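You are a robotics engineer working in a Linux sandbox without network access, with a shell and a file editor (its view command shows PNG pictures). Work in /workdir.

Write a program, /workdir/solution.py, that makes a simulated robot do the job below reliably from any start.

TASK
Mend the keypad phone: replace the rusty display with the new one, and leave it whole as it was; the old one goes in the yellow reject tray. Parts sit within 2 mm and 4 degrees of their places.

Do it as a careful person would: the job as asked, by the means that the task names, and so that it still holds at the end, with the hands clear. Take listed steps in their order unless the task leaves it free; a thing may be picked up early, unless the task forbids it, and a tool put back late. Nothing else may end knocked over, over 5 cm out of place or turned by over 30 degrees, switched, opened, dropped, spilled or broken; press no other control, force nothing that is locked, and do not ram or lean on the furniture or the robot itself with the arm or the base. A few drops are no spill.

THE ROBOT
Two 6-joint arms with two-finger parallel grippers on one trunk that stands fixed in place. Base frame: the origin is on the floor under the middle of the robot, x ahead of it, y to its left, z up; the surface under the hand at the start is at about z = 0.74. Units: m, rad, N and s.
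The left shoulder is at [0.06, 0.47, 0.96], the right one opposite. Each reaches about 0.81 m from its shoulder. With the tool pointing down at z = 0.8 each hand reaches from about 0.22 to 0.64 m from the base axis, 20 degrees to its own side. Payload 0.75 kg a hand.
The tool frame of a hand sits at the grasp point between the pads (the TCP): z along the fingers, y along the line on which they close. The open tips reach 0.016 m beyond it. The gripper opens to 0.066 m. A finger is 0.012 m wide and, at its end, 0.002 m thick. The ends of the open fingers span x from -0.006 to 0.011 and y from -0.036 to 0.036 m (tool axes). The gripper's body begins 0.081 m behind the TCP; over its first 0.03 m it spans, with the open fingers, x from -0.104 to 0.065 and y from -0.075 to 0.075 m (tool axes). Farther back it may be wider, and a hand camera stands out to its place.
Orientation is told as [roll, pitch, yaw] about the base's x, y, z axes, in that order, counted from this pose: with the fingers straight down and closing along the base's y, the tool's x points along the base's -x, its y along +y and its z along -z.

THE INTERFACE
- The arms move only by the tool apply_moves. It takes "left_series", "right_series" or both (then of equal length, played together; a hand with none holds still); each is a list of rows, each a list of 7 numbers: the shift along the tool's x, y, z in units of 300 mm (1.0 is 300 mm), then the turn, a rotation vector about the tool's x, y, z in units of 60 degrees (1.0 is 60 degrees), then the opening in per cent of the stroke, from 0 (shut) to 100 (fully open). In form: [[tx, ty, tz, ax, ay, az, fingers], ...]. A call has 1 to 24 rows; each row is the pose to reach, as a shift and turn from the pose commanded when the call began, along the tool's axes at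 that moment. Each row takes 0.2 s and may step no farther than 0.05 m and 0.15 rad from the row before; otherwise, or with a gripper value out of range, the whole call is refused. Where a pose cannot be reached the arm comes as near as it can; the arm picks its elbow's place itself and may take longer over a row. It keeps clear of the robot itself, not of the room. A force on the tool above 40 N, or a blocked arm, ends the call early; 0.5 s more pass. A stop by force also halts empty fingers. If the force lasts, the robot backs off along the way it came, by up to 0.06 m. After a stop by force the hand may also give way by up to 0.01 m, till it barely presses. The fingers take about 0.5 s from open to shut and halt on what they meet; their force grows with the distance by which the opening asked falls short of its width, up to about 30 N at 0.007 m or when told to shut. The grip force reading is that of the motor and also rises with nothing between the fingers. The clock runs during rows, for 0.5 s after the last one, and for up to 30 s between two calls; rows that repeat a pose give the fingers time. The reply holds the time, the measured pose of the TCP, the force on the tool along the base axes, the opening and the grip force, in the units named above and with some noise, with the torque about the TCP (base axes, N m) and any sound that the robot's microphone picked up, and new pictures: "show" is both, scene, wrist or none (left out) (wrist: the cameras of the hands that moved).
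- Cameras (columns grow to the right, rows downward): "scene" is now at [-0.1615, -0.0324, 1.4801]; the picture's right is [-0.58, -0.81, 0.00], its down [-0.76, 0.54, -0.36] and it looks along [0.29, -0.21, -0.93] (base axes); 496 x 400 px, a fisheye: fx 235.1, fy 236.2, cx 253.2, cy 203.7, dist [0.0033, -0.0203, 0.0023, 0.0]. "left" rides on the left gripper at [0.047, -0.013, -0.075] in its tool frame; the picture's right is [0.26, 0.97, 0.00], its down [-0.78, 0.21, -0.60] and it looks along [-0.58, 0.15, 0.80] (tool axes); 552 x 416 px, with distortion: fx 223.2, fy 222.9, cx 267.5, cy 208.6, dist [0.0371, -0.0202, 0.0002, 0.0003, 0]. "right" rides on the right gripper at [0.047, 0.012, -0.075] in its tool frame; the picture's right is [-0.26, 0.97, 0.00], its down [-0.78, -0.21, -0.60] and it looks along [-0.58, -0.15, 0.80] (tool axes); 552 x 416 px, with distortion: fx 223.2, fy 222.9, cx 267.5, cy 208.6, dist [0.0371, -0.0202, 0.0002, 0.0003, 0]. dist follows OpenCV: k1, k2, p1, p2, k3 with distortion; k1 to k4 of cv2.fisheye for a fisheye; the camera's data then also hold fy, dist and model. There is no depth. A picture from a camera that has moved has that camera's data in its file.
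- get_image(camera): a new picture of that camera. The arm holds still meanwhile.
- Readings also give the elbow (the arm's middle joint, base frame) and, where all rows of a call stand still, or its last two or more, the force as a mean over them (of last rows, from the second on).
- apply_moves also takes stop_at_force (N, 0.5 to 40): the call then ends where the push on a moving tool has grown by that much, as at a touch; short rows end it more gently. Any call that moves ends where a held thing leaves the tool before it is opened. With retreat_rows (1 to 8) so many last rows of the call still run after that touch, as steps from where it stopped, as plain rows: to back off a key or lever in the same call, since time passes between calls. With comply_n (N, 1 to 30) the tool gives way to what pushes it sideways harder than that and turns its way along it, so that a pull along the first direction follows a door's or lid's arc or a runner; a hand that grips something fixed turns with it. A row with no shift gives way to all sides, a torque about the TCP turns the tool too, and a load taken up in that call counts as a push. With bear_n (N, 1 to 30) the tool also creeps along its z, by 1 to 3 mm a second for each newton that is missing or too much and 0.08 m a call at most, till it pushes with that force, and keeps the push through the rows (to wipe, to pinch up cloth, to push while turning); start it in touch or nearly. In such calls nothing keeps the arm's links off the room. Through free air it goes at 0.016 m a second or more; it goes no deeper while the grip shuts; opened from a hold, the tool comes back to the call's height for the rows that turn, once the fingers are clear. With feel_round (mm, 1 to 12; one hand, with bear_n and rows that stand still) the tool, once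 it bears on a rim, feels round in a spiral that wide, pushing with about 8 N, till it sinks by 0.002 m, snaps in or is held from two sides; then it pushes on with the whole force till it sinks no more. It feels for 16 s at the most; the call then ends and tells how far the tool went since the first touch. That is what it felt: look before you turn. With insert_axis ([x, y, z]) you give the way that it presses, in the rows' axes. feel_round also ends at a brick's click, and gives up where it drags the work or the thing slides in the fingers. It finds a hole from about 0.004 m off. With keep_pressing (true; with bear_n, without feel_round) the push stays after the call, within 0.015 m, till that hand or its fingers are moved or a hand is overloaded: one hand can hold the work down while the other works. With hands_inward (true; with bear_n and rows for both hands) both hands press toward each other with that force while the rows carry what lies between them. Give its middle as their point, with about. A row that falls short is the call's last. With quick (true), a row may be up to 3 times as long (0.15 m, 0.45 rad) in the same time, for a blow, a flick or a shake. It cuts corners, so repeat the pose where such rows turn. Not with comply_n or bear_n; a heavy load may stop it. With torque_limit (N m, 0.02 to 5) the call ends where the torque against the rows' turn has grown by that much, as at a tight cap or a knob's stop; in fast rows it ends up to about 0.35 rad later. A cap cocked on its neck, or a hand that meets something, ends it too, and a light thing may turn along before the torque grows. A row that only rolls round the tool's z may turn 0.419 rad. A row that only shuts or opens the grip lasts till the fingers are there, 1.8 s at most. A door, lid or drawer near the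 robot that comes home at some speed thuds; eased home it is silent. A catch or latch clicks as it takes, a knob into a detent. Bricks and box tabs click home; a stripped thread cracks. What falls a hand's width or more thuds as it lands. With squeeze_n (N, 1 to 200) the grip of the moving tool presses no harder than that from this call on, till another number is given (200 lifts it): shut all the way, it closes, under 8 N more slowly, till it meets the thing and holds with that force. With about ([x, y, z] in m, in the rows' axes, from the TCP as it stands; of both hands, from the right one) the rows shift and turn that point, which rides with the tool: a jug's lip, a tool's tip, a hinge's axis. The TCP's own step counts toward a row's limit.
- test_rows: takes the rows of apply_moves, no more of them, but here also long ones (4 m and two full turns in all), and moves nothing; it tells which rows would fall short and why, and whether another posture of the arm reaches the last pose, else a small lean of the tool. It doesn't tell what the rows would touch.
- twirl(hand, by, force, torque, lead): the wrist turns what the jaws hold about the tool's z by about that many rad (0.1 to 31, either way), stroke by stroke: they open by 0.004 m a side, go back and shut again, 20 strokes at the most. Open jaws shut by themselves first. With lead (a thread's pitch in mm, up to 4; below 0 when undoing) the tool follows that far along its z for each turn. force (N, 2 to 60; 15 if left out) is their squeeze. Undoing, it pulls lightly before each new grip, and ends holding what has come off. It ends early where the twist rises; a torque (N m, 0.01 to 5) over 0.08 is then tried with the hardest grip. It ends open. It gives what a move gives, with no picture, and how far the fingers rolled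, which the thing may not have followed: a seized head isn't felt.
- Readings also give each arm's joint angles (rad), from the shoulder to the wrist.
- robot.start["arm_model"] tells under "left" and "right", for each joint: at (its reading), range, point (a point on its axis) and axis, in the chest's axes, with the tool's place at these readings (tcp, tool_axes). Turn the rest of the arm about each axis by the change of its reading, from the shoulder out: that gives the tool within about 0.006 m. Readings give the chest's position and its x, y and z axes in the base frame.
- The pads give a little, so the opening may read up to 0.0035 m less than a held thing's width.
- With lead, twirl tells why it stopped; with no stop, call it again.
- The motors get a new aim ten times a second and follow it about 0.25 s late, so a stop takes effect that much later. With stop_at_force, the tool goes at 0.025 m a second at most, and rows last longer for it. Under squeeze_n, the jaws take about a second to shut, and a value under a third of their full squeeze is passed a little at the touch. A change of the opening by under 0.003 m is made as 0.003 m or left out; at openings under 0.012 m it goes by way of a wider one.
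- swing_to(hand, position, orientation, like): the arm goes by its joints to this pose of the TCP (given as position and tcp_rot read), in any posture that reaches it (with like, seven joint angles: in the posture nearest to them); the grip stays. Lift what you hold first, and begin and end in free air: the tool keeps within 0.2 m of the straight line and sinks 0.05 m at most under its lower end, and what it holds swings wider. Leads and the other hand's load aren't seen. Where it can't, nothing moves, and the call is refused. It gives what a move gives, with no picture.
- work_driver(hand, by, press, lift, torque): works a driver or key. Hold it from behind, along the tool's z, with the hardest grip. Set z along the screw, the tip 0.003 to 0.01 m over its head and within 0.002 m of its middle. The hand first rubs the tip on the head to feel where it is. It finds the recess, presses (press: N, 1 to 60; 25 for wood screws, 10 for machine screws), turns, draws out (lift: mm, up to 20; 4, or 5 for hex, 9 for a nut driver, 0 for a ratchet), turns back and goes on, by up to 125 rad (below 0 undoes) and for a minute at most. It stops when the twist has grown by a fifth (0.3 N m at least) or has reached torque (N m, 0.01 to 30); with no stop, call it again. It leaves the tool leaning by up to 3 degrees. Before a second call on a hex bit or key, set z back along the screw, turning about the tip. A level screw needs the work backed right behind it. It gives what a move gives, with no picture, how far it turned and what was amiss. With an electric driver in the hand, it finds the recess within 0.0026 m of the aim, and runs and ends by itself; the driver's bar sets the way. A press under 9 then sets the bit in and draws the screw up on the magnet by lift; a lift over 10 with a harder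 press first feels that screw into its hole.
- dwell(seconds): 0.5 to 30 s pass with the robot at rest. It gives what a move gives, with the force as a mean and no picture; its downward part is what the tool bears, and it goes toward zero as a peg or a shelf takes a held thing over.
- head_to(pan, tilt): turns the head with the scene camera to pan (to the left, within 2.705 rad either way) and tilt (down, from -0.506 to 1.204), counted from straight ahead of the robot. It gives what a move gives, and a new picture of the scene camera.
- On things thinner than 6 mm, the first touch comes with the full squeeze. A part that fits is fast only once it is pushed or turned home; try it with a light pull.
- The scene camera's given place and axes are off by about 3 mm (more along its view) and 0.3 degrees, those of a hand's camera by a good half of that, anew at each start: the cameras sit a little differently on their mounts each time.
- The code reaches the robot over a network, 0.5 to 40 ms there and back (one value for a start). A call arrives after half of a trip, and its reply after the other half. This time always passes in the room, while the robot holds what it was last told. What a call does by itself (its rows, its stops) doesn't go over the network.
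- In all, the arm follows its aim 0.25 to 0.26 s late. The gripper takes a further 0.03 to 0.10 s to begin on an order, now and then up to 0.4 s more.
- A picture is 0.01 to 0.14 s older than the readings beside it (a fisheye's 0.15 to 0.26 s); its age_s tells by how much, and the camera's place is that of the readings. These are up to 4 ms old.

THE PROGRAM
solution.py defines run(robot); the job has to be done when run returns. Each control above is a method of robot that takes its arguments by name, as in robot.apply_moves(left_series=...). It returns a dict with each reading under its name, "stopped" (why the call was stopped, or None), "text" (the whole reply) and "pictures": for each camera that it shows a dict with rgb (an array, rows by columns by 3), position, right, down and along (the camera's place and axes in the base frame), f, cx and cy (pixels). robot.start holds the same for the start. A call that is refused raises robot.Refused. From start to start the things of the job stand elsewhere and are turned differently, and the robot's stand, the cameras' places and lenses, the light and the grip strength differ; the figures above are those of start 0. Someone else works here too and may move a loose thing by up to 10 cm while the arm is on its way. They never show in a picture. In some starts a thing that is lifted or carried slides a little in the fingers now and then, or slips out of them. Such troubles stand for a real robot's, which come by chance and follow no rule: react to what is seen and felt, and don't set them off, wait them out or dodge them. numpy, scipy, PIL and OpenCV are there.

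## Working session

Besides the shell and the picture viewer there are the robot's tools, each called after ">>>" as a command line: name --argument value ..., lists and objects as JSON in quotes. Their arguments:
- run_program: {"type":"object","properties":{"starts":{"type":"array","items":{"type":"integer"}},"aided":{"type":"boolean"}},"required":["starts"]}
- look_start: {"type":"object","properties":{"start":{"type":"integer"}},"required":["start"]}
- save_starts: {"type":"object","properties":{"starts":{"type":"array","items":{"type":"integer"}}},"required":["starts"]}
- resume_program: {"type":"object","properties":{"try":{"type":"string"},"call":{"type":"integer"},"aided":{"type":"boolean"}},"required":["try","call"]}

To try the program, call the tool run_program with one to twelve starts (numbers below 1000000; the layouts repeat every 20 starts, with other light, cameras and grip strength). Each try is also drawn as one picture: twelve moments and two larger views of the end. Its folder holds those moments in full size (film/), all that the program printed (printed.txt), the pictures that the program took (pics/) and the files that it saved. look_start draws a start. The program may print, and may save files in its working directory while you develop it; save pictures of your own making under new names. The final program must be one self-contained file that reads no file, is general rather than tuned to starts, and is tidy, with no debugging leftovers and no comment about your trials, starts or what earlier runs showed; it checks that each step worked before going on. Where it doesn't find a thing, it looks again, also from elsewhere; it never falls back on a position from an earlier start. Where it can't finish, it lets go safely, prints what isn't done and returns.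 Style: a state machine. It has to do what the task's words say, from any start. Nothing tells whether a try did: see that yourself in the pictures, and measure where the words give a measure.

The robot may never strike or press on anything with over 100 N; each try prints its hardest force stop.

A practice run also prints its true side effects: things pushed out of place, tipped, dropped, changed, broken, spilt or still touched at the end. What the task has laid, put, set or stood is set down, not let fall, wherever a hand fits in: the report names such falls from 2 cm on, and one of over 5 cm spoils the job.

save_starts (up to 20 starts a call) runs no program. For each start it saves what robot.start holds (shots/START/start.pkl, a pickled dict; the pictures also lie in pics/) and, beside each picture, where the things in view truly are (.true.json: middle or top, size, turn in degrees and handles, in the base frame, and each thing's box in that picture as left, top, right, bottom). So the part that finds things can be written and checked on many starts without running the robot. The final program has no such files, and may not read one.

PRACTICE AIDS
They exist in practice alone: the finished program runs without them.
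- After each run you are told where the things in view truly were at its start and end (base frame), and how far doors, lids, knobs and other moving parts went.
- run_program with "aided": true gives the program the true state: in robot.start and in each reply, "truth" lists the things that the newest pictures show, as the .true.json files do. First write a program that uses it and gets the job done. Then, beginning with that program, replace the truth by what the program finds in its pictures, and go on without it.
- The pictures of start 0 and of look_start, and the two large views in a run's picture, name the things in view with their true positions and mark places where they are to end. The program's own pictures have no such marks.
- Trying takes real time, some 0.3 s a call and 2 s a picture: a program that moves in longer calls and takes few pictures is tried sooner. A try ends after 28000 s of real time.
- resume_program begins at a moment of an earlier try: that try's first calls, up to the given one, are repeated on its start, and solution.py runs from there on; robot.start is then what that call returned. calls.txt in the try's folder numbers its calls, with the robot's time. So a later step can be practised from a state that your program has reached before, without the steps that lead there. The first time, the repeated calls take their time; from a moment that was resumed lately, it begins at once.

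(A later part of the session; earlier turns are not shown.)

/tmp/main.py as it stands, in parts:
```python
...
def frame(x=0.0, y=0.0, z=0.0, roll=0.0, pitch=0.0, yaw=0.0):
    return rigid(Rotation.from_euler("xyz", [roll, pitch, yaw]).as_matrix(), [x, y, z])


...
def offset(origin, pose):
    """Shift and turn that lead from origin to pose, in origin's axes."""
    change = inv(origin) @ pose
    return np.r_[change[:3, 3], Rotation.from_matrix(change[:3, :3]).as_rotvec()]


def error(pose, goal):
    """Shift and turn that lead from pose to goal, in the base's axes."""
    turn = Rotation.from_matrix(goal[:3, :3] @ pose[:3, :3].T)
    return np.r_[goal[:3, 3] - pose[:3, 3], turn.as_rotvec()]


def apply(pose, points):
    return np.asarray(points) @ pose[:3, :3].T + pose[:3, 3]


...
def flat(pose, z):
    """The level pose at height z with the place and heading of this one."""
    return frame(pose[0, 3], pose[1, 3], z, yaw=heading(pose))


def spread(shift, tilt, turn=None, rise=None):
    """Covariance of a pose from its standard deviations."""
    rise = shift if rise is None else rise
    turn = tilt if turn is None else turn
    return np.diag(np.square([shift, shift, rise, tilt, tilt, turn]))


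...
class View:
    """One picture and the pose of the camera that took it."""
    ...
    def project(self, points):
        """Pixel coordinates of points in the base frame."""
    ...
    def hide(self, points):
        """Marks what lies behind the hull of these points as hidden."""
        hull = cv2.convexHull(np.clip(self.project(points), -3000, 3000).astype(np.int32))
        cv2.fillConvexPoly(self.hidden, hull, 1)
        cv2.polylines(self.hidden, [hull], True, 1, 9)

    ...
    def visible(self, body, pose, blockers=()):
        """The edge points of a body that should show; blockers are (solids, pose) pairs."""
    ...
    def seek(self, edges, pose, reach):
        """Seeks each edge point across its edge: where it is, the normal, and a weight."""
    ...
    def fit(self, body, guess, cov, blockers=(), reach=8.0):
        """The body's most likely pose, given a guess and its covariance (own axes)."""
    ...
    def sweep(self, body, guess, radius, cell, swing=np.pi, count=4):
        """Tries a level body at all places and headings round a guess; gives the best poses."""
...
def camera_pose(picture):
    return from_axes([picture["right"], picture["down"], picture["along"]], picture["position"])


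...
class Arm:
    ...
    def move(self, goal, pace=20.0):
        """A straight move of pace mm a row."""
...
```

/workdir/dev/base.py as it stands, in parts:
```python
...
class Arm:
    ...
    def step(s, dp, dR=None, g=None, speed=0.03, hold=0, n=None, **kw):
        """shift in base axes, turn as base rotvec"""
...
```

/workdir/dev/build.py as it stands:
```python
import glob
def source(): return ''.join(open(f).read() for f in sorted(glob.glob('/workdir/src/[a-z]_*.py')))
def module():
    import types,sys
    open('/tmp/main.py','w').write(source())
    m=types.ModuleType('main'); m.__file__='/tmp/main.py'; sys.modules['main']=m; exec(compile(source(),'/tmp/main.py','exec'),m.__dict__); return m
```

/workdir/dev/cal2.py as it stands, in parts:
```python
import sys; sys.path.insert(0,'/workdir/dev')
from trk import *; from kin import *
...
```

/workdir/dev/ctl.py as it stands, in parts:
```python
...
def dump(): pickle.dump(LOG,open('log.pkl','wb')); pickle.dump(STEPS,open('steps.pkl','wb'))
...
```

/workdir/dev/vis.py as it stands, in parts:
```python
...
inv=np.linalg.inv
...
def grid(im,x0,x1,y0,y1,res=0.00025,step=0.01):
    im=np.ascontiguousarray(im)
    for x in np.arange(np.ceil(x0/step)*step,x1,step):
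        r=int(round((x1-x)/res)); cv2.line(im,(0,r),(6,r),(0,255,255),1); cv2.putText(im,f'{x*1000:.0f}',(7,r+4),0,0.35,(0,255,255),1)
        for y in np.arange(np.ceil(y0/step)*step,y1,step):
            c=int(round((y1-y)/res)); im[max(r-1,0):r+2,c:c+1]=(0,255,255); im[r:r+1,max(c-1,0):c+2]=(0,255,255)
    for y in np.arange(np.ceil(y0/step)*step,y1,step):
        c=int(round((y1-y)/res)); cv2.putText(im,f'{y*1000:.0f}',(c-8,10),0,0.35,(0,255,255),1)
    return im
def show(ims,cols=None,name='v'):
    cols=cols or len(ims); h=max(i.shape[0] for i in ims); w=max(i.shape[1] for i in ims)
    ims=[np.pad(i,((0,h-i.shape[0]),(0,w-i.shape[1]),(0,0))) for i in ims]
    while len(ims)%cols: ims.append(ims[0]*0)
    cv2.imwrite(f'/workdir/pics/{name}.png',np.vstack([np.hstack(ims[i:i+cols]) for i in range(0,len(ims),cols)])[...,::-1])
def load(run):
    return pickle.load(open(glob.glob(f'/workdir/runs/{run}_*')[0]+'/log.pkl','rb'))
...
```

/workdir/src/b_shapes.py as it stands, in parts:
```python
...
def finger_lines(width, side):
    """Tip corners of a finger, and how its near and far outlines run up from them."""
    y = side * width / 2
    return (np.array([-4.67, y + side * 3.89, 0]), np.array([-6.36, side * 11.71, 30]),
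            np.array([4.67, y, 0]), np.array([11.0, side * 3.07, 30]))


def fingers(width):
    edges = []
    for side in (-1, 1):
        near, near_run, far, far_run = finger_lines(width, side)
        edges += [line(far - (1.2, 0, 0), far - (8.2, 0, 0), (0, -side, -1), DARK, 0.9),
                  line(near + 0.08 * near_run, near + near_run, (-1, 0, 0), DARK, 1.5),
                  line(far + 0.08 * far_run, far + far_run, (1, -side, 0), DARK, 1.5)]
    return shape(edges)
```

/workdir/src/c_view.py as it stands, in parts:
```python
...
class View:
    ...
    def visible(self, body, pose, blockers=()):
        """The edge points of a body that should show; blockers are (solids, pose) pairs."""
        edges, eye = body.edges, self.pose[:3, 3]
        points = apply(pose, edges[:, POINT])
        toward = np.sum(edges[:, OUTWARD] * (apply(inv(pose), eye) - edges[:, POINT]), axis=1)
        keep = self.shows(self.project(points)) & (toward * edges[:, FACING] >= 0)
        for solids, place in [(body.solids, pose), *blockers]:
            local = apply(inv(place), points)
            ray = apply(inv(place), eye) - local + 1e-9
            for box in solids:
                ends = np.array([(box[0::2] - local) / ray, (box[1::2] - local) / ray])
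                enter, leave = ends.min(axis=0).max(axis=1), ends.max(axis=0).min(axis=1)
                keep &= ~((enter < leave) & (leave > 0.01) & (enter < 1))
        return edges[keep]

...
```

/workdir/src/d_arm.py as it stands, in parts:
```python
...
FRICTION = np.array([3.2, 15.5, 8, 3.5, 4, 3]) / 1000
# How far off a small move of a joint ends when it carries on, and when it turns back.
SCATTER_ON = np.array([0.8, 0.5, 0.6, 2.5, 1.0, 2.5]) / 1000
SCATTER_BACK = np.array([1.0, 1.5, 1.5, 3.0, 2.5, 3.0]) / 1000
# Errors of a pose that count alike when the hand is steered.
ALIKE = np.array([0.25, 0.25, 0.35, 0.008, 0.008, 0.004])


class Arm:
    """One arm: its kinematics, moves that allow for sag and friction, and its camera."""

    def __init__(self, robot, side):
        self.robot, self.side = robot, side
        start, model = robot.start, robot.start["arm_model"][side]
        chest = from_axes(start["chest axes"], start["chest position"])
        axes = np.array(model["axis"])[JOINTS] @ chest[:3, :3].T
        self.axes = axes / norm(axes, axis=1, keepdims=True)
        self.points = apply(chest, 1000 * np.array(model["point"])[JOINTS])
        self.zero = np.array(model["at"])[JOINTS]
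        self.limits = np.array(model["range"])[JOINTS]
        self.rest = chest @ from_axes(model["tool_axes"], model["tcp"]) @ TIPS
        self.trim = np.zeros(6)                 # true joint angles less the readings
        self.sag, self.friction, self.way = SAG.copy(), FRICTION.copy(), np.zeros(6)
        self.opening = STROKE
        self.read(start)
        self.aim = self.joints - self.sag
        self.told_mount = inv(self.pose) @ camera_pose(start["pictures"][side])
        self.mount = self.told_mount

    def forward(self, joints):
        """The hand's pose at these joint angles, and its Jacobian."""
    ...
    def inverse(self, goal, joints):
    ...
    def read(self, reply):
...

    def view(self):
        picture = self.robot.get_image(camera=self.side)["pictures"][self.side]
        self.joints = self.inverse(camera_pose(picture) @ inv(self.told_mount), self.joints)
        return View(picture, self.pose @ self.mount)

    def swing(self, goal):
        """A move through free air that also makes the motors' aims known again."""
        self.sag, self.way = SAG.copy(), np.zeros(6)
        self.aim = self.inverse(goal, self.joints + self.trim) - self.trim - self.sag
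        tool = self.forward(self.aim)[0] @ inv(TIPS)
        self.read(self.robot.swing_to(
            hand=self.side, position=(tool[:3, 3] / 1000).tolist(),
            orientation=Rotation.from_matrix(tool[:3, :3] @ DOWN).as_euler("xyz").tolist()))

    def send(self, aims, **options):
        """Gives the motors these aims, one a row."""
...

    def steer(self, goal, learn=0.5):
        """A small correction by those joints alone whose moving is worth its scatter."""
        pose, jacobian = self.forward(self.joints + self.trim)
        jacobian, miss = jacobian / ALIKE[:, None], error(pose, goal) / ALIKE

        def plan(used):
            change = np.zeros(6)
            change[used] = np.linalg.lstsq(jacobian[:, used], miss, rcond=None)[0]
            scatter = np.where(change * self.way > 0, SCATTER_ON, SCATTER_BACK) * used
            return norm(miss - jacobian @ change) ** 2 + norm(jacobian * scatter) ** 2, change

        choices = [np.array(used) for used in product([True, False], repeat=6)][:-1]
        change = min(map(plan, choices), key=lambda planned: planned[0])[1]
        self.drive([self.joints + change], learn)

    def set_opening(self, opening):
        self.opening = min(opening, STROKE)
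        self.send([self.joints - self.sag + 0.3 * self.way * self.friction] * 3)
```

```bash
cd /workdir; python3 - <<'E'
import re
s=open('src/d_arm.py').read()
a=s.index('# How far off a small move'); b=s.index('class Arm:')
s=s[:a]+'''# Errors of a pose that count alike when the hand is steered.
ALIKE = np.array([0.25, 0.25, 0.4, 0.02, 0.02, 0.01])
CUBE = np.array(list(product(np.linspace(-1, 1, 17), repeat=3)))


'''+s[b:]
s=s.replace('''        self.trim = np.zeros(6)                 # true joint angles less the readings
''','''        self.trim = np.zeros(6)                 # true joint angles less the readings
        self.doubt = spread(5, 0.06)            # of the hand's pose, in the base's axes
''')
s=s.replace('''        self.mount = self.told_mount
''','''        self.mount, self.mount_cov = self.told_mount, spread(2.5, 0.004)
''')
a=s.index('    def view(self):'); b=s.index('    def swing(self')
s=s[:a]+'''    def picture(self):
        picture = self.robot.get_image(camera=self.side)["pictures"][self.side]
        self.joints = self.inverse(camera_pose(picture) @ inv(self.told_mount), self.joints)
        return View(picture, self.pose @ self.mount)

    def view(self):
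        """A new picture, with the fingers marked as hiding what is behind them."""
        view = self.picture()
        for side in (-1, 1):
            view.hide(apply(self.pose, finger_hull(self.width, side)))
        return view

    def find_fingers(self):
        """Learns how the camera sits on the hand from where it sees the open fingers."""
        view = self.picture()
        fits = [view.fit(fingers(self.width), self.pose @ frame(*shift), self.mount_cov)
                for shift in product((-2, 0, 2), (-2, 0, 2), (0,))]
        best = max(fits, key=lambda fit: fit.score)
        if best.score > 0.6:
            self.mount = inv(best.pose) @ view.pose
        return best.score > 0.6

    def level(self, fit, height):
        """Trims the joints by a thing known to lie level at this height; gives its pose."""
        hand, jacobian = self.forward(self.joints + self.trim)
        effect = np.eye(6)
        effect[:3, 3:] = np.cross(np.eye(3), fit.pose[:3, 3] - hand[:3, 3]).T
        effect, axes = effect[2:5], np.kron(np.eye(2), fit.pose[:3, :3])[2:5]
        noise = 4 * axes @ fit.cov @ axes.T + spread(0.5, 0.003)[2:5, 2:5]
        gain = self.doubt @ effect.T @ inv(effect @ self.doubt @ effect.T + noise)
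        self.trim += solve(jacobian, gain @ error(fit.pose, flat(fit.pose, height))[2:5])
        self.doubt += spread(1, 0.008) - gain @ effect @ self.doubt
        return self.pose @ inv(hand) @ fit.pose

'''+s[b:]
a=s.index('    def steer(self'); b=s.index('    def set_opening')
s=s[:a]+'''    def steer(self, goal, learn=0.6):
        """A small step. The aim is only shifted, as its turns come out too coarse."""
        pose, jacobian = self.forward(self.joints + self.trim)
        aim, aim_jacobian = self.forward(self.aim)
        shift, before = np.zeros(3), self.joints
        for size in (10, 2.5, 0.5):
            shifts = shift + size * CUBE
            rest = self.aim + shifts @ inv(aim_jacobian)[:, :3].T + self.sag
            moves = np.clip(before, rest - self.friction, rest + self.friction) - before
            cost = norm((moves @ jacobian.T - error(pose, goal)) / ALIKE, axis=1) ** 2
            best = np.argmin(cost + 0.05 * norm(shifts, axis=1) ** 2)
            shift = shifts[best]
        self.send([self.inverse(frame(*shift) @ aim, self.aim)] * 2)
        moved = np.abs(self.joints - before) > 4e-4
        self.way = np.where(moved, np.sign(self.joints - before), self.way)
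        slack = self.joints - self.aim - self.sag
        expected = np.where(moved, -self.way * self.friction,
                            np.clip(slack, -self.friction, self.friction))
        self.sag += learn * np.clip(slack - expected, -0.005, 0.005)

'''+s[b:]
open('src/d_arm.py','w').write(s)
s=open('src/b_shapes.py').read()
s=s.replace('''def fingers(width):''','''def finger_hull(width, side):
    """Points whose hull covers a finger as the hand's camera sees it."""
    near, near_run, far, far_run = finger_lines(width, side)
    return [near, far, near + 1.2 * near_run, far + 2.5 * far_run,
            near + (-24, side * 32, 55), near + (-24, side * 90, 55), far + (30, side * 90, 55)]


def fingers(width):''')
open('src/b_shapes.py','w').write(s)
E
cat > dev/dv.py <<'E'
"""dev helpers in mm on top of the built program"""
import sys,pickle,glob,json; sys.path.insert(0,'/workdir/dev')
import build; M=build.module(); from main import *
from vis import show, plot
np.set_printoptions(precision=2,suppress=True,linewidth=200)
def f6(v): return '['+' '.join(f'{x:.2f}' for x in v[:3])+' | '+' '.join(f'{x*1000:.0f}' for x in v[3:])+']'
def fp(P): return f6(offset(np.eye(4),P))
def draw(view,items,zoom=2,mask=True,label=''):
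    im=view.picture['rgb'].copy()
    if mask: im[view.hidden>0]=im[view.hidden>0]*.6+np.array([0,40,60])
    im=cv2.resize(im,None,fx=zoom,fy=zoom,interpolation=cv2.INTER_CUBIC)
    for body,pose,blockers in items:
        e=view.visible(body,pose,blockers)
        if not len(e): continue
        px=view.project(apply(pose,e[:,:3])); fo,n,w=view.seek(e,pose,2); ok=(np.abs(((px-fo)*n).sum(1))<1)&(w>0)
        for p,o in zip(px,ok): cv2.circle(im,tuple(np.rint(((p+.5)*zoom-.5)*8).astype(int)),8,(0,255,0) if o else (255,0,255),-1,cv2.LINE_AA,3)
    if label: cv2.putText(im,label,(4,14),0,.5,(255,255,0),1,cv2.LINE_AA)
    return im
class Fake:
    def __init__(s,n): s.start=pickle.load(open(f'/workdir/shots/{n}/start.pkl','rb'))
E
cat > /tmp/a.py <<'E'
import sys; sys.path.insert(0,'/workdir/dev')
from dv import *
from vis import load
L=load('010'); ims=[]
rb=Fake(10); A=Arm(rb,'right')
for i in (0,2,12,19):
    tag,side,rep=L[i]; rb.get_image=lambda camera: rep; A.read(rep)
    if i==0: print(A.find_fingers(), f6(offset(A.told_mount,A.mount)))
    ims.append(draw(A.view(),[],1,label=tag))
for n in range(20):
  o=[]
  for side in ('right','left'):
    rb=Fake(n); A=Arm(rb,side); rb.get_image=lambda camera: rb.start
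    ok=A.find_fingers(); v=A.picture(); ft=v.fit(fingers(66),A.pose,spread(.01,.0001),reach=2)
    o.append(f'{side} {ok} {ft.score:.2f} {f6(offset(np.eye(4),A.mount@inv(A.told_mount)))}')
    if n==4: ims.append(draw(A.view(),[],1))
  print(n,*o)
show(ims,3)
E
python3 /tmp/a.py
```

```text
True [2.45 -1.27 0.06 | 0 0 1]
0 right True 1.00 [-0.21 -2.13 0.30 | 1 -1 -2] left True 0.96 [-2.22 -1.09 2.46 | 2 1 -1]
1 right True 0.98 [2.24 0.01 -5.14 | -1 -1 2] left True 0.92 [0.71 0.75 0.26 | 0 -0 0]
2 right True 0.93 [1.33 1.17 -3.35 | -0 0 1] left True 0.97 [-0.91 -0.64 -1.54 | -0 1 -0]
3 right True 1.00 [1.57 -0.57 -1.46 | 0 0 -0] left True 0.90 [-3.61 0.59 0.74 | 0 0 -0]
4 right True 1.00 [-1.68 1.53 -0.47 | 0 -0 0] left True 0.92 [1.30 1.75 -2.52 | -2 -0 4]
5 right True 0.99 [0.90 2.30 -2.05 | -0 0 2] left True 0.96 [1.27 0.71 -1.71 | -0 0 1]
6 right True 1.00 [1.27 -0.13 0.37 | -0 -1 1] left True 0.92 [-1.86 -2.62 -0.24 | -1 0 1]
7 right True 0.98 [0.58 2.92 -1.53 | 1 0 0] left True 0.94 [0.23 -0.77 -0.86 | 1 -0 -1]
8 right True 0.94 [3.98 0.38 -4.28 | 1 -1 0] left True 0.96 [0.63 -0.48 0.57 | -1 -1 2]
9 right True 1.00 [4.55 -0.17 -5.67 | -1 -1 3] left True 0.98 [0.35 0.71 0.66 | 0 -1 0]
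10 right True 1.00 [-0.38 2.66 -0.74 | 1 0 -1] left True 0.98 [1.59 -0.04 -0.12 | -0 -1 1]
11 right True 1.00 [0.30 -0.95 -0.60 | -0 0 -0] left True 0.96 [-3.74 0.60 3.97 | 1 -0 0]
12 right True 1.00 [1.26 0.08 -1.80 | -1 -1 1] left True 0.93 [0.30 1.95 -0.91 | 1 0 -2]
13 right True 1.00 [1.55 -0.82 -0.92 | 1 -1 -2] left True 0.90 [0.83 -1.29 2.41 | -0 0 0]
14 right True 0.99 [-0.34 0.51 0.07 | -1 -0 1] left True 0.97 [-1.37 -0.69 1.07 | 0 0 1]
15 right True 0.97 [-1.47 0.30 -1.43 | 1 0 -1] left True 0.94 [2.56 0.22 -1.62 | 0 0 -0]
16 right True 1.00 [0.15 -1.86 -0.49 | -0 0 2] left True 0.97 [-1.57 -0.14 3.37 | 1 1 -0]
17 right True 0.93 [-0.87 2.26 1.90 | -1 -2 2] left True 0.93 [-1.34 1.49 0.94 | 0 0 -1]
18 right True 0.96 [0.00 -1.41 1.13 | 0 -0 -1] left True 0.88 [-0.98 -0.68 0.99 | 1 -0 -1]
19 right True 0.95 [-1.34 -1.00 0.39 | 0 -0 0] left True 0.96 [-1.84 2.63 0.56 | 1 -0 -1]
```

View /workdir/pics/v.png

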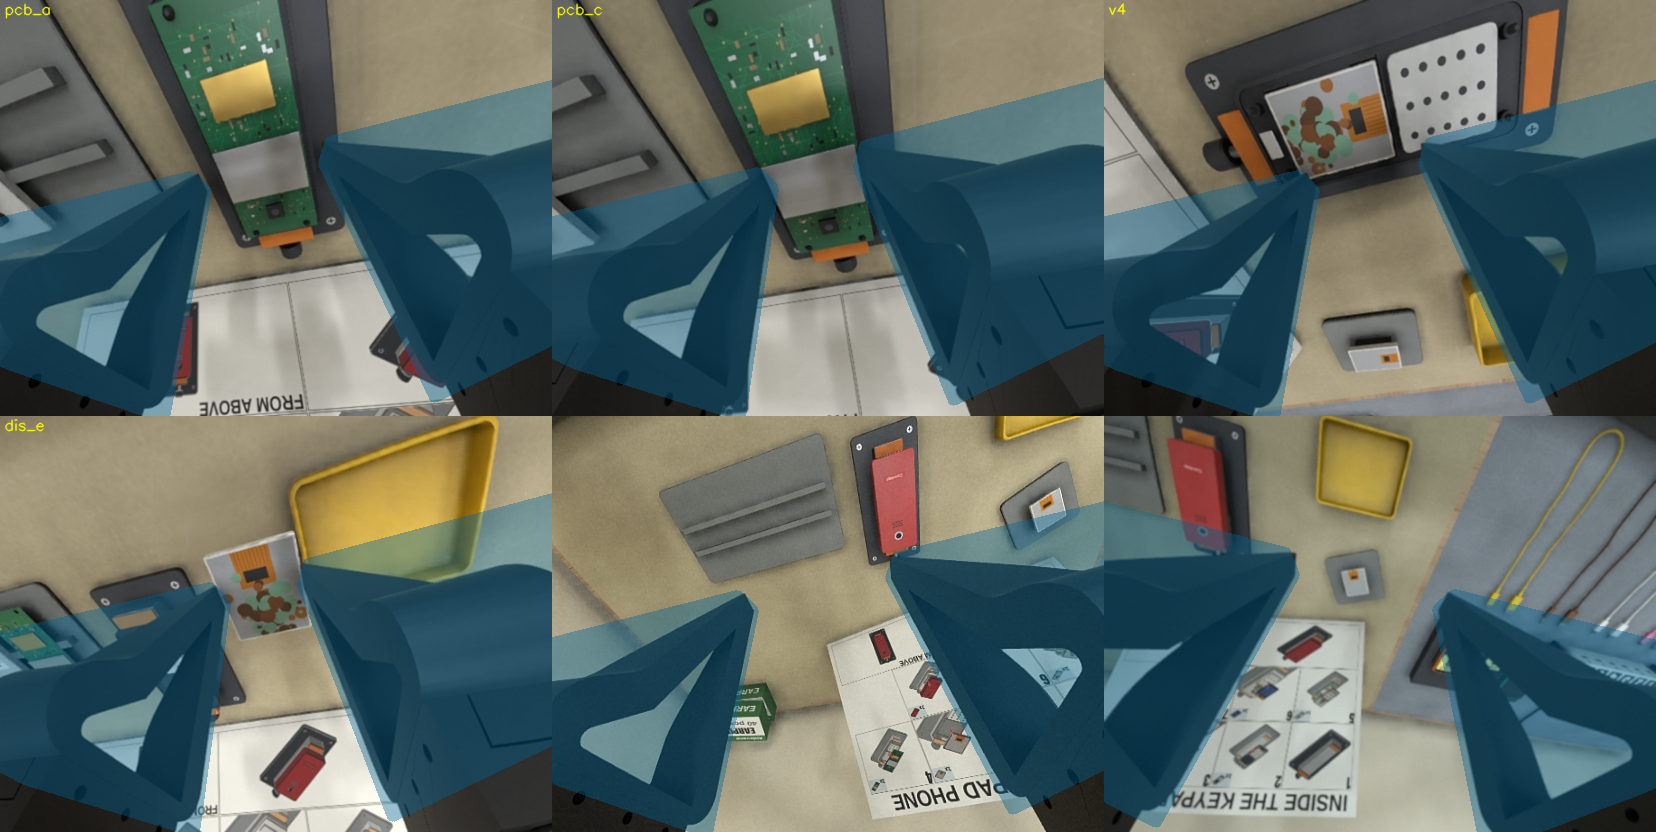

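```bash
cd /workdir; python3 - <<'E'
s=open('src/b_shapes.py').read()
s=s.replace("near + (-24, side * 32, 55), near + (-24, side * 90, 55), far + (30, side * 90, 55)]","near + (-15, side * 45, 58), near + (-12, side * 110, 58), far + (30, side * 90, 55)]")
open('src/b_shapes.py','w').write(s)
s=open('src/c_view.py').read()
s=s.replace("(leave > 0.01)","(leave > 0)")
open('src/c_view.py','w').write(s)
E
cat > solution.py <<'E'
import sys; sys.path.insert(0,'/workdir/dev')
from dv import *
def run(robot):
    R=Arm(robot,'right'); L=Arm(robot,'left'); out=[]
    L.swing(frame(300,400,960)); R.swing(frame(360,-20,830)); R.opening=0
    R.move(frame(360,-20,760))
    def say(t):
        J=R.forward(R.joints)[1].copy(); J[:3]/=1000; w=np.r_[R.force,R.reply['right_wrist_torque']]
        print(t,fp(R.pose),'lag',((R.joints-R.aim-SAG)*1000).round(0),'f',R.force,'tau',J.T@w); out.append((R.joints-R.aim,R.force,w,J))
    for i in range(16):
        G=frame(360,-20,758-2*i); R.steer(G,learn=0.5 if i<5 else 0); say('st')
        if R.pose[2,3]-G[2,3]>4: break
    K=np.array([14,32,28,8,9,1.4]); q=R.joints.copy(); J=R.forward(q)[1][:3]/1000
    for F in (1,2,3,4,6):
        R.send([q-SAG+J.T@[0,0,-F]/K]*3); say(f'F{F}')
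    a=R.aim.copy()
    for j,d in ((4,.02),(4,-.02),(2,.02),(2,-.02),(0,.02),(0,-.02),(3,.02),(3,-.02)):
        R.send([a+np.eye(6)[j]*d]*3); say(f'j{j}')
    R.move(frame(360,-20,800))
    R.opening=66
    for i,G in enumerate([frame(330,-310,850),frame(330,-350,900,yaw=.7),frame(340,-300,830,pitch=-.4),frame(360,-300,830,yaw=1.5),frame(280,50,850,yaw=.5,pitch=-.2),frame(280,30,830,yaw=1.2,pitch=-.4)]):
        R.move(G); v=R.view(); out.append((v.picture,v.pose,v.hidden))
    R.swing(frame(300,-400,960)); L.swing(frame(300,100,860))
    for i,G in enumerate([frame(280,80,850),frame(300,100,820,yaw=-.8),frame(330,100,830,yaw=.8,pitch=.2),frame(420,110,850,pitch=-.2),frame(440,110,800,pitch=-.2),frame(440,130,800,pitch=-.4,yaw=-1)]):
        L.move(G); v=L.view(); out.append((v.picture,v.pose,v.hidden))
    pickle.dump(out,open('out.pkl','wb'))
E
```

```text
(no output)
```

>>> run_program --starts '[0]' --aided true

```text
start 0: the program crashed; ended at 21 s after 19 calls; force stops 1, the hardest at 47 N; side effects: none; picture: runs/019_start0/film.png
truly, at the start (base frame, m): new display middle [0.464, 0.107, 0.757], turned -99.0 degrees; front shell middle [0.385, -0.11, 0.771], turned -90.0 degrees; battery cover middle [0.385, -0.11, 0.778], turned -90.0 degrees; rejects top [0.305, 0.08, 0.744], turned -87.0 degrees; yellow reject tray middle [0.305, 0.08, 0.751], turned -87.0 degrees; parts board middle [0.355, -0.31, 0.747], turned -90.0 degrees; parts board middle [0.464, 0.107, 0.747], turned -98.0 degrees; yellow small plug middle [0.431, 0.354, 0.744], turned -90.0 degrees; leaflet middle [0.686, -0.011, 0.873], turned -98.0 degrees; orange keypad phone middle [0.546, 0.328, 0.772], turned -90.0 degrees; yellow lead middle [0.289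, 0.375, 0.742]; yellow wide plug middle [0.431, 0.396, 0.744], turned -90.0 degrees
truly, at the end (base frame, m): new display middle [0.464, 0.107, 0.757], turned -99.0 degrees; front shell middle [0.385, -0.11, 0.771], turned -90.0 degrees; battery cover middle [0.385, -0.11, 0.778], turned -90.0 degrees; rejects top [0.305, 0.08, 0.744], turned -87.0 degrees; yellow reject tray middle [0.305, 0.08, 0.751], turned -87.0 degrees; parts board middle [0.464, 0.107, 0.747], turned -98.0 degrees; yellow lead middle [0.289, 0.375, 0.742]; yellow wide plug middle [0.431, 0.396, 0.744], turned -90.0 degrees; yellow small plug middle [0.431, 0.354, 0.744], turned -90.0 degrees; brown pin plug middle [0.435, 0.472, 0.744], turned -90.0 degrees; parts board middle [0.355, -0.31, 0.747], turned -90.0 degrees; leaflet middle [0.686, -0.011, 0.873], turned -98.0 degrees; orange keypad phone middle [0.546, 0.328, 0.772], turned -90.0 degrees; purple phone middle [0.567, 0.416, 0.772], turned -90.0 degrees; green phone middle [0.564, 0.504, 0.772], turned -90.0 degrees
  1. -12.   5.   4.  -1.  -0.] f [-1.5 -2.4  1.2] tau [-0.02 -0.18  0.54 -0.03  0.51 -0.03]
st [360.09 -20.53 753.93 | -9 7 -5] lag [ 1. -6. -5.  4.  3. -1.] f [1.1 1.6 0.1] tau [-0.02 -0.36 -0.6  -0.01 -0.32  0.02]
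st [359.96 -19.96 751.23 | -11 9 -5] lag [ -4. -13.   6.   5.   1.  -6.] f [-2.8 -2.7  1.2] tau [ 0.46  0.15  1.    0.15  0.83 -0.02]
st [360.12 -19.69 749.92 | -7 5 -6] lag [-3. -8. -5.  4.  2. -4.] f [1.3 1.3 0.3] tau [-0.21 -0.47 -0.63 -0.06 -0.32  0.01]
st [360.35 -19.43 748.21 | -3 3 -5] lag [ -3. -11.  -8.   4.   3.  -5.] f [0.4 0.4 0. ] tau [-0.04 -0.05 -0.13 -0.02 -0.06 -0.02]
st [359.69 -19.89 744.82 | -7 7 -5] lag [ -3. -14.   6.   6.  -3.  -5.] f [-1.8 -4.2  0.4] tau [-0.48  0.73  1.43 -0.14  0.94  0.02]
st [360.45 -19.33 744.81 | -3 3 -5] lag [  2. -11.  -6.   4.   2.   0.] f [-0.3  1.   0.5] tau [ 0.44 -0.35 -0.3   0.15 -0.07  0.  ]
st [360.29 -20.00 742.22 | -7 7 -4] lag [  0. -16.   6.   6.   0.  -3.] f [-3.7 -6.   5.2] tau [-0.17 -1.31  1.05 -0.03  1.51  0.02]
st [360.39 -19.71 742.22 | -7 7 -2] lag [  0. -21.   9.   6.   2.  -5.] f [-5.1 -8.2  6.8] tau [-0.12 -1.55  1.59 -0.03  2.14 -0.07]
st [360.49 -19.65 742.12 | -9 7 2] lag [  1. -23.   2.   4.  13.  -8.] f [-6.7 -9.7 12.7] tau [ 0.15 -4.22  0.83  0.08  2.69 -0.07]
F1 [360.49 -19.76 742.22 | -9 7 4] lag [ -0. -17.  -9.   0.   0.  -2.] f [ 0.  -0.6  8.2] tau [-0.16 -4.34 -2.01 -0.02  0.13 -0.02]
F2 [360.49 -19.86 742.22 | -9 7 4] lag [ -0. -35. -18.   1.   1.  -2.] f [ 1.1  0.4 15.3] tau [-0.39 -8.41 -4.3  -0.04 -0.06  0.01]
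F3 [360.59 -19.86 742.12 | -9 7 4] lag [ -0. -51. -28.   1.   1.  -2.] f [ 0.8  0.1 24.6] tau [ -0.28 -13.39  -6.65   0.03   0.04  -0.05]
F4 [360.69 -19.96 742.13 | -9 7 4] lag [ -1. -68. -37.   1.   1.  -3.] f [ 2.   4.3 32.5] tau [  0.36 -18.47 -10.09   0.4   -0.72   0.04]
Traceback (most recent call last):
  File "solution.py", line 15, in run
    R.send([q-SAG+J.T@[0,0,-F]/K]*3); say(f'F{F}')
    ~~~~~~^^^^^^^^^^^^^^^^^^^^^^^^^^
  File "/tmp/main.py", line 483, in send
    raise Trouble(f"the {self.side} arm stopped: {self.reply['stopped']}")
main.Trouble: the right arm stopped: stopped in row 3 (right hand): the force on the tool passed its limit at 47 N (the readings are from after the stop); the commanded pose is now the measured one
```

```bash
cd /workdir; cat > solution.py <<'E'
import sys; sys.path.insert(0,'/workdir/dev')
from dv import *
def run(robot):
    R=Arm(robot,'right'); L=Arm(robot,'left'); out=[]
    R.find_fingers(); L.find_fingers()
    L.swing(frame(300,400,960)); R.swing(frame(360,-110,880))
    for i,G in enumerate([frame(360,-110,870),frame(330,-310,880),frame(330,-350,900,yaw=.7),frame(340,-300,830,pitch=-.4),frame(360,-300,830,yaw=1.5),frame(380,-300,800,pitch=-.6),frame(360,-230,800,yaw=1.5,pitch=-.3)]):
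        R.move(G); v=R.view(); out.append((v.picture,v.pose,v.hidden))
    R.swing(frame(300,-400,960)); L.swing(frame(300,100,860))
    for i,G in enumerate([frame(280,80,850),frame(300,100,820,yaw=-.8),frame(330,100,830,yaw=.8,pitch=.2),frame(300,80,790,pitch=-.5),frame(420,110,850,pitch=-.2),frame(440,110,800,pitch=-.2),frame(440,130,800,pitch=-.4,yaw=-1)]):
        L.move(G); v=L.view(); out.append((v.picture,v.pose,v.hidden))
    pickle.dump(out,open('out.pkl','wb'))
E
```

```text
(no output)
```

>>> run_program --starts '[0]' --aided true

```text
start 0: the program ran to its end; ended at 53 s after 34 calls; force stops 0; side effects: none; picture: runs/020_start0/film.png
truly, at the start (base frame, m): new display middle [0.464, 0.107, 0.757], turned -99.0 degrees; front shell middle [0.385, -0.11, 0.771], turned -90.0 degrees; battery cover middle [0.385, -0.11, 0.778], turned -90.0 degrees; rejects top [0.305, 0.08, 0.744], turned -87.0 degrees; yellow reject tray middle [0.305, 0.08, 0.751], turned -87.0 degrees; parts board middle [0.355, -0.31, 0.747], turned -90.0 degrees; parts board middle [0.464, 0.107, 0.747], turned -98.0 degrees; yellow small plug middle [0.431, 0.354, 0.744], turned -90.0 degrees; leaflet middle [0.686, -0.011, 0.873], turned -98.0 degrees; orange keypad phone middle [0.546, 0.328, 0.772], turned -90.0 degrees; yellow lead middle [0.289, 0.375, 0.742]; yellow wide plug middle [0.431, 0.396, 0.744], turned -90.0 degrees
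truly, at the end (base frame, m): new display middle [0.464, 0.107, 0.757], turned -99.0 degrees; front shell middle [0.385, -0.11, 0.771], turned -90.0 degrees; battery cover middle [0.385, -0.11, 0.778], turned -90.0 degrees; rejects top [0.305, 0.08, 0.744], turned -87.0 degrees; parts board middle [0.464, 0.107, 0.747], turned -98.0 degrees; yellow reject tray middle [0.305, 0.08, 0.751], turned -87.0 degrees; orange keypad phone middle [0.546, 0.328, 0.772], turned -90.0 degrees; parts board middle [0.355, -0.31, 0.747], turned -90.0 degrees; yellow wide plug middle [0.431, 0.396, 0.744], turned -90.0 degrees; leaflet middle [0.686, -0.011, 0.873], turned -98.0 degrees; yellow lead middle [0.289, 0.375, 0.742]; purple phone middle [0.567, 0.416, 0.772], turned -90.0 degrees; green phone middle [0.564, 0.504, 0.772], turned -90.0 degrees
```

```bash
cd /workdir; cat > /tmp/a.py <<'E'
import sys; sys.path.insert(0,'/workdir/dev')
from dv import *
out=pickle.load(open('runs/020_start0/out.pkl','rb')); ims=[]
d=np.radians
for i,(pic,pose,hid) in enumerate(out):
    v=View(pic,pose); v.hidden=hid
    body,G=(JIG,frame(385,-110,740)) if i==0 else (RAILS,frame(355,-310,740)) if i<7 else (TRAY,frame(305,80,740,yaw=d(3))) if i<11 else (DISPLAY,frame(464,107,755,yaw=d(-9)))
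    c=v.sweep(body,G,40,3 if body is not DISPLAY else 1.5,.3,2)
    ft=v.fit(body,c[0][1],spread(4,.05,rise=6),reach=10)
    print(i,f'{c[0][0]:.2f} {c[1][0]:.2f}',f6(offset(G,c[0][1])),f6(offset(G,ft.pose)),f'{ft.score:.2f}',ft.count,f6(np.sqrt(np.diag(ft.cov))))
    ims.append(draw(v,[(body,ft.pose,())],1,label=str(i)))
show([ims[i] for i in (0,1,3,5,7,8,10,11,12)],3)
E
python3 /tmp/a.py
```

```text
0 0.47 0.27 [-9.00 -3.00 0.00 | 0 0 0] [-9.60 -4.19 -0.62 | 15 65 -30] 0.82 280 [0.11 0.08 0.33 | 8 4 2]
1 0.41 0.22 [-12.00 3.00 0.00 | 0 0 -32] [-10.99 1.80 0.42 | 24 43 -37] 0.99 127 [0.15 0.69 0.33 | 11 7 3]
2 0.43 0.18 [-12.00 3.00 0.00 | 0 0 -32] [-10.23 3.39 0.71 | 30 23 -35] 1.00 140 [0.18 0.43 1.39 | 7 23 2]
3 0.28 0.18 [-9.00 -9.00 0.00 | 0 0 -64] [-3.66 -11.73 -1.93 | 7 37 -58] 0.99 90 [0.63 0.67 0.23 | 6 6 6]
4 0.29 0.13 [-6.00 3.00 0.00 | 0 0 -64] [-6.65 -1.20 2.10 | 15 46 -47] 1.00 95 [0.34 1.13 0.31 | 10 11 5]
5 0.26 0.15 [6.00 -12.00 0.00 | 0 0 -96] [5.05 -12.76 0.89 | -3 7 -75] 0.96 85 [0.61 1.81 0.80 | 9 14 13]
6 0.20 0.09 [-6.00 3.00 0.00 | 0 0 -32] [-4.85 -0.71 1.43 | 22 41 -42] 1.00 65 [0.87 0.50 0.84 | 10 13 6]
7 0.71 0.40 [-9.30 -5.52 0.00 | 0 0 0] [-5.51 -5.67 -4.07 | -13 93 -3] 1.00 96 [0.20 0.28 0.48 | 18 14 7]
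8 0.66 0.37 [-6.15 -2.68 0.00 | 0 0 0] [-5.59 -3.90 -0.33 | -38 38 -7] 1.00 91 [0.52 0.20 1.06 | 11 28 3]
9 0.65 0.42 [-0.31 -5.99 0.00 | 0 0 0] [-1.04 -7.15 2.17 | -45 9 -2] 1.00 83 [0.18 0.15 0.29 | 15 14 3]
10 0.53 0.29 [-14.82 3.78 0.00 | 0 0 -70] [-5.99 6.02 -6.50 | -0 36 -5] 0.86 84 [0.62 0.11 0.22 | 7 8 5]
11 0.71 0.31 [-5.22 -5.38 0.00 | 0 0 -0] [-6.29 -5.43 0.81 | -37 -7 -18] 0.94 149 [0.65 0.20 1.09 | 24 15 7]
12 0.70 0.27 [-4.21 -2.19 0.00 | 0 0 -78] [-4.85 -1.88 0.47 | -49 -26 -21] 0.85 149 [0.42 0.19 0.65 | 16 11 6]
13 0.54 0.23 [5.93 0.94 0.00 | 0 0 -0] [1.69 5.03 6.03 | -37 -12 3] 0.97 149 [0.72 0.52 0.78 | 13 10 9]
```

View /workdir/pics/v.png

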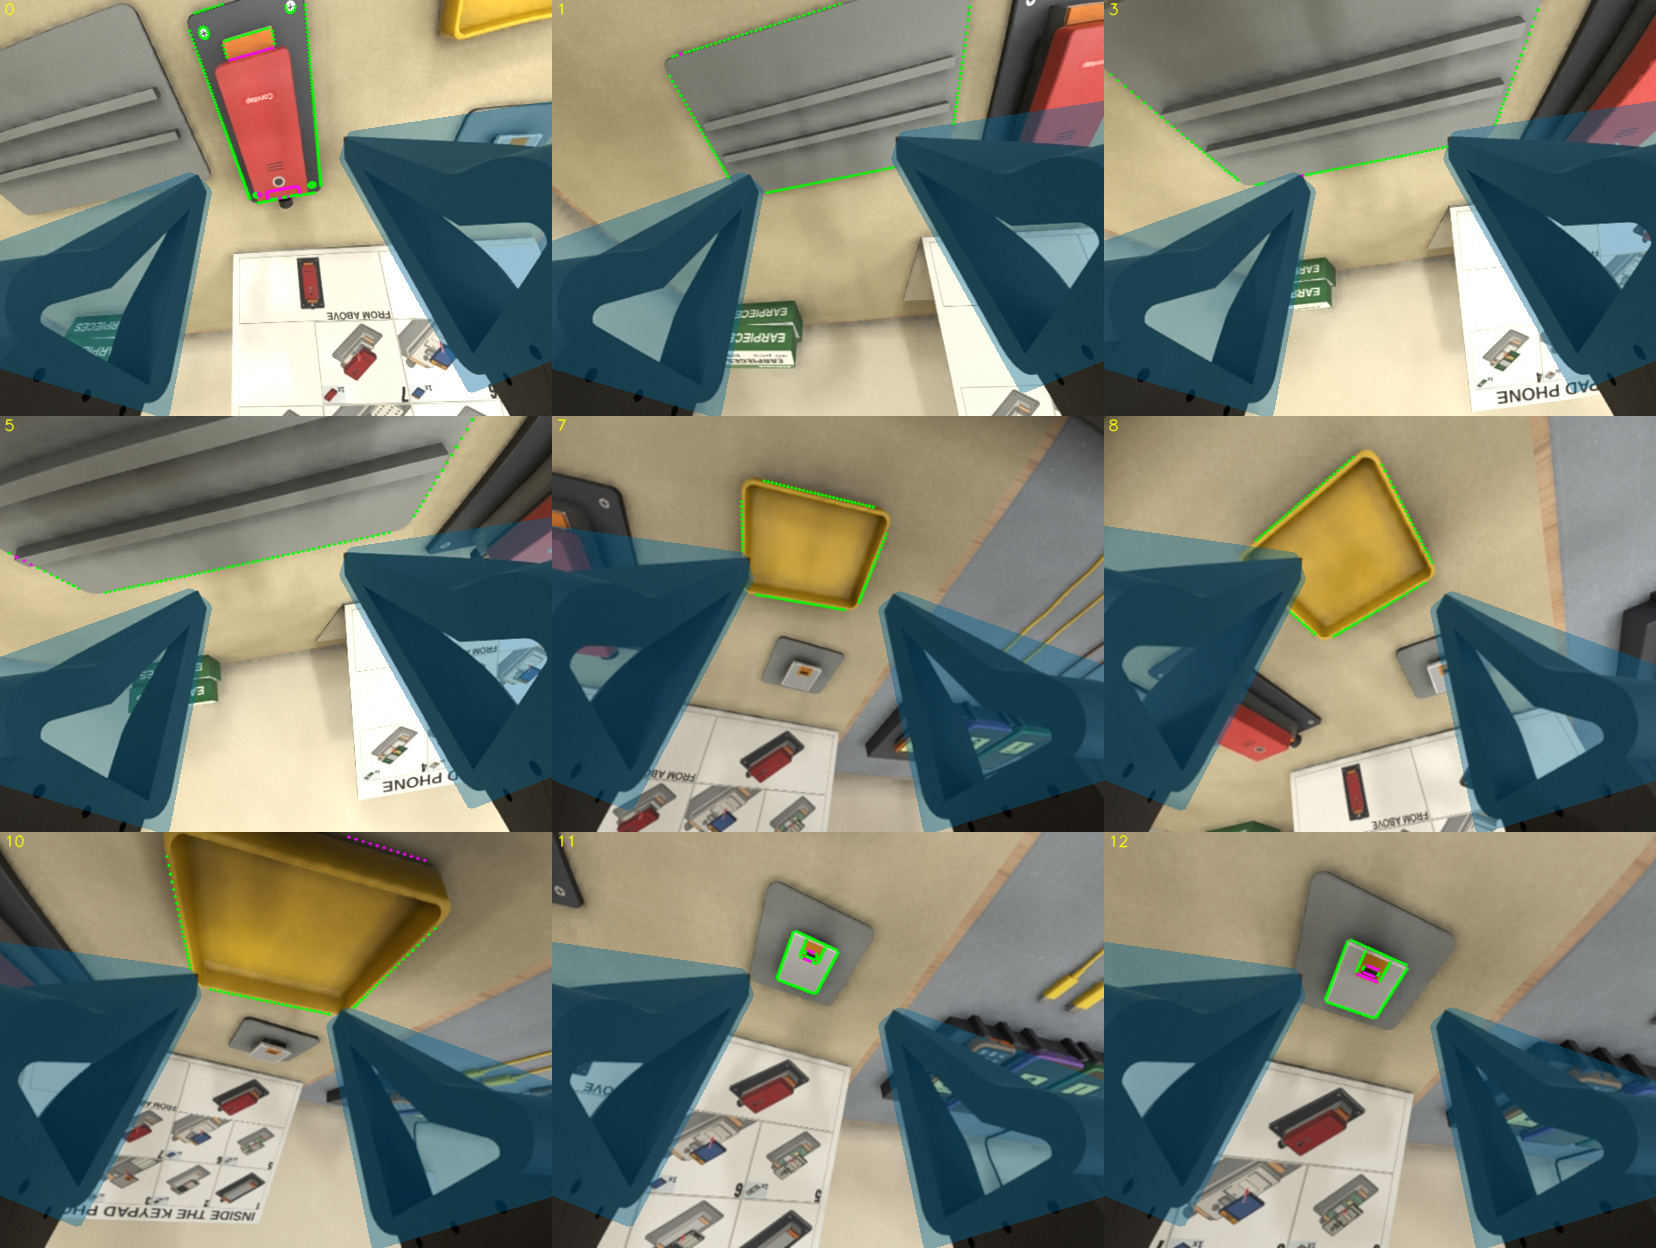

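```bash
cd /workdir; cat > /tmp/a.py <<'E'
import sys; sys.path.insert(0,'/workdir/dev')
from dv import *
out=pickle.load(open('runs/020_start0/out.pkl','rb')); ims=[]
d=np.radians
def top(v,P,z,hx,hy,res):
    X,Y=np.meshgrid(np.arange(hx,-hx,-res),np.arange(hy,-hy,-res),indexing='ij')
    im=cv2.remap(v.picture['rgb'],v.project(apply(P,np.stack([X,Y,X*0+z],-1))).astype(np.float32),None,cv2.INTER_CUBIC)
    for x in range(-int(hx)//5*5,int(hx),5):
        for y in range(-int(hy)//5*5,int(hy),5): cv2.circle(im,(int((hy-y)/res),int((hx-x)/res)),1,(0,255,255),-1)
    return im
for i in (12,13):
    pic,pose,hid=out[i]; v=View(pic,pose); v.hidden=hid; G=frame(464,107,755,yaw=d(-9))
    ft=v.fit(DISPLAY,v.sweep(DISPLAY,G,40,1.5,.3,1)[0][1],spread(4,.05,rise=6),reach=10); ims.append(top(v,ft.pose,4,28,26,.125))
from vis import load
L=load('010'); rb=Fake(10); A=Arm(rb,'right'); tag,side,rep=L[15]; rb.get_image=lambda camera: rep; A.read(rep); v=A.view()
ft=v.fit(DISPLAY,v.sweep(DISPLAY,frame(406,-110,769),40,1.5,.3,1)[0][1],spread(4,.05,rise=6),reach=10); print(tag,ft.score); ims.append(top(v,ft.pose,4,28,26,.125))
ims.append(cv2.resize(out[10][0]['rgb'][:224,150:358+100],None,fx=2,fy=2,interpolation=cv2.INTER_CUBIC))
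show(ims,4)
E
python3 /tmp/a.py
```

```text
dis_b 0.959731543624161
```

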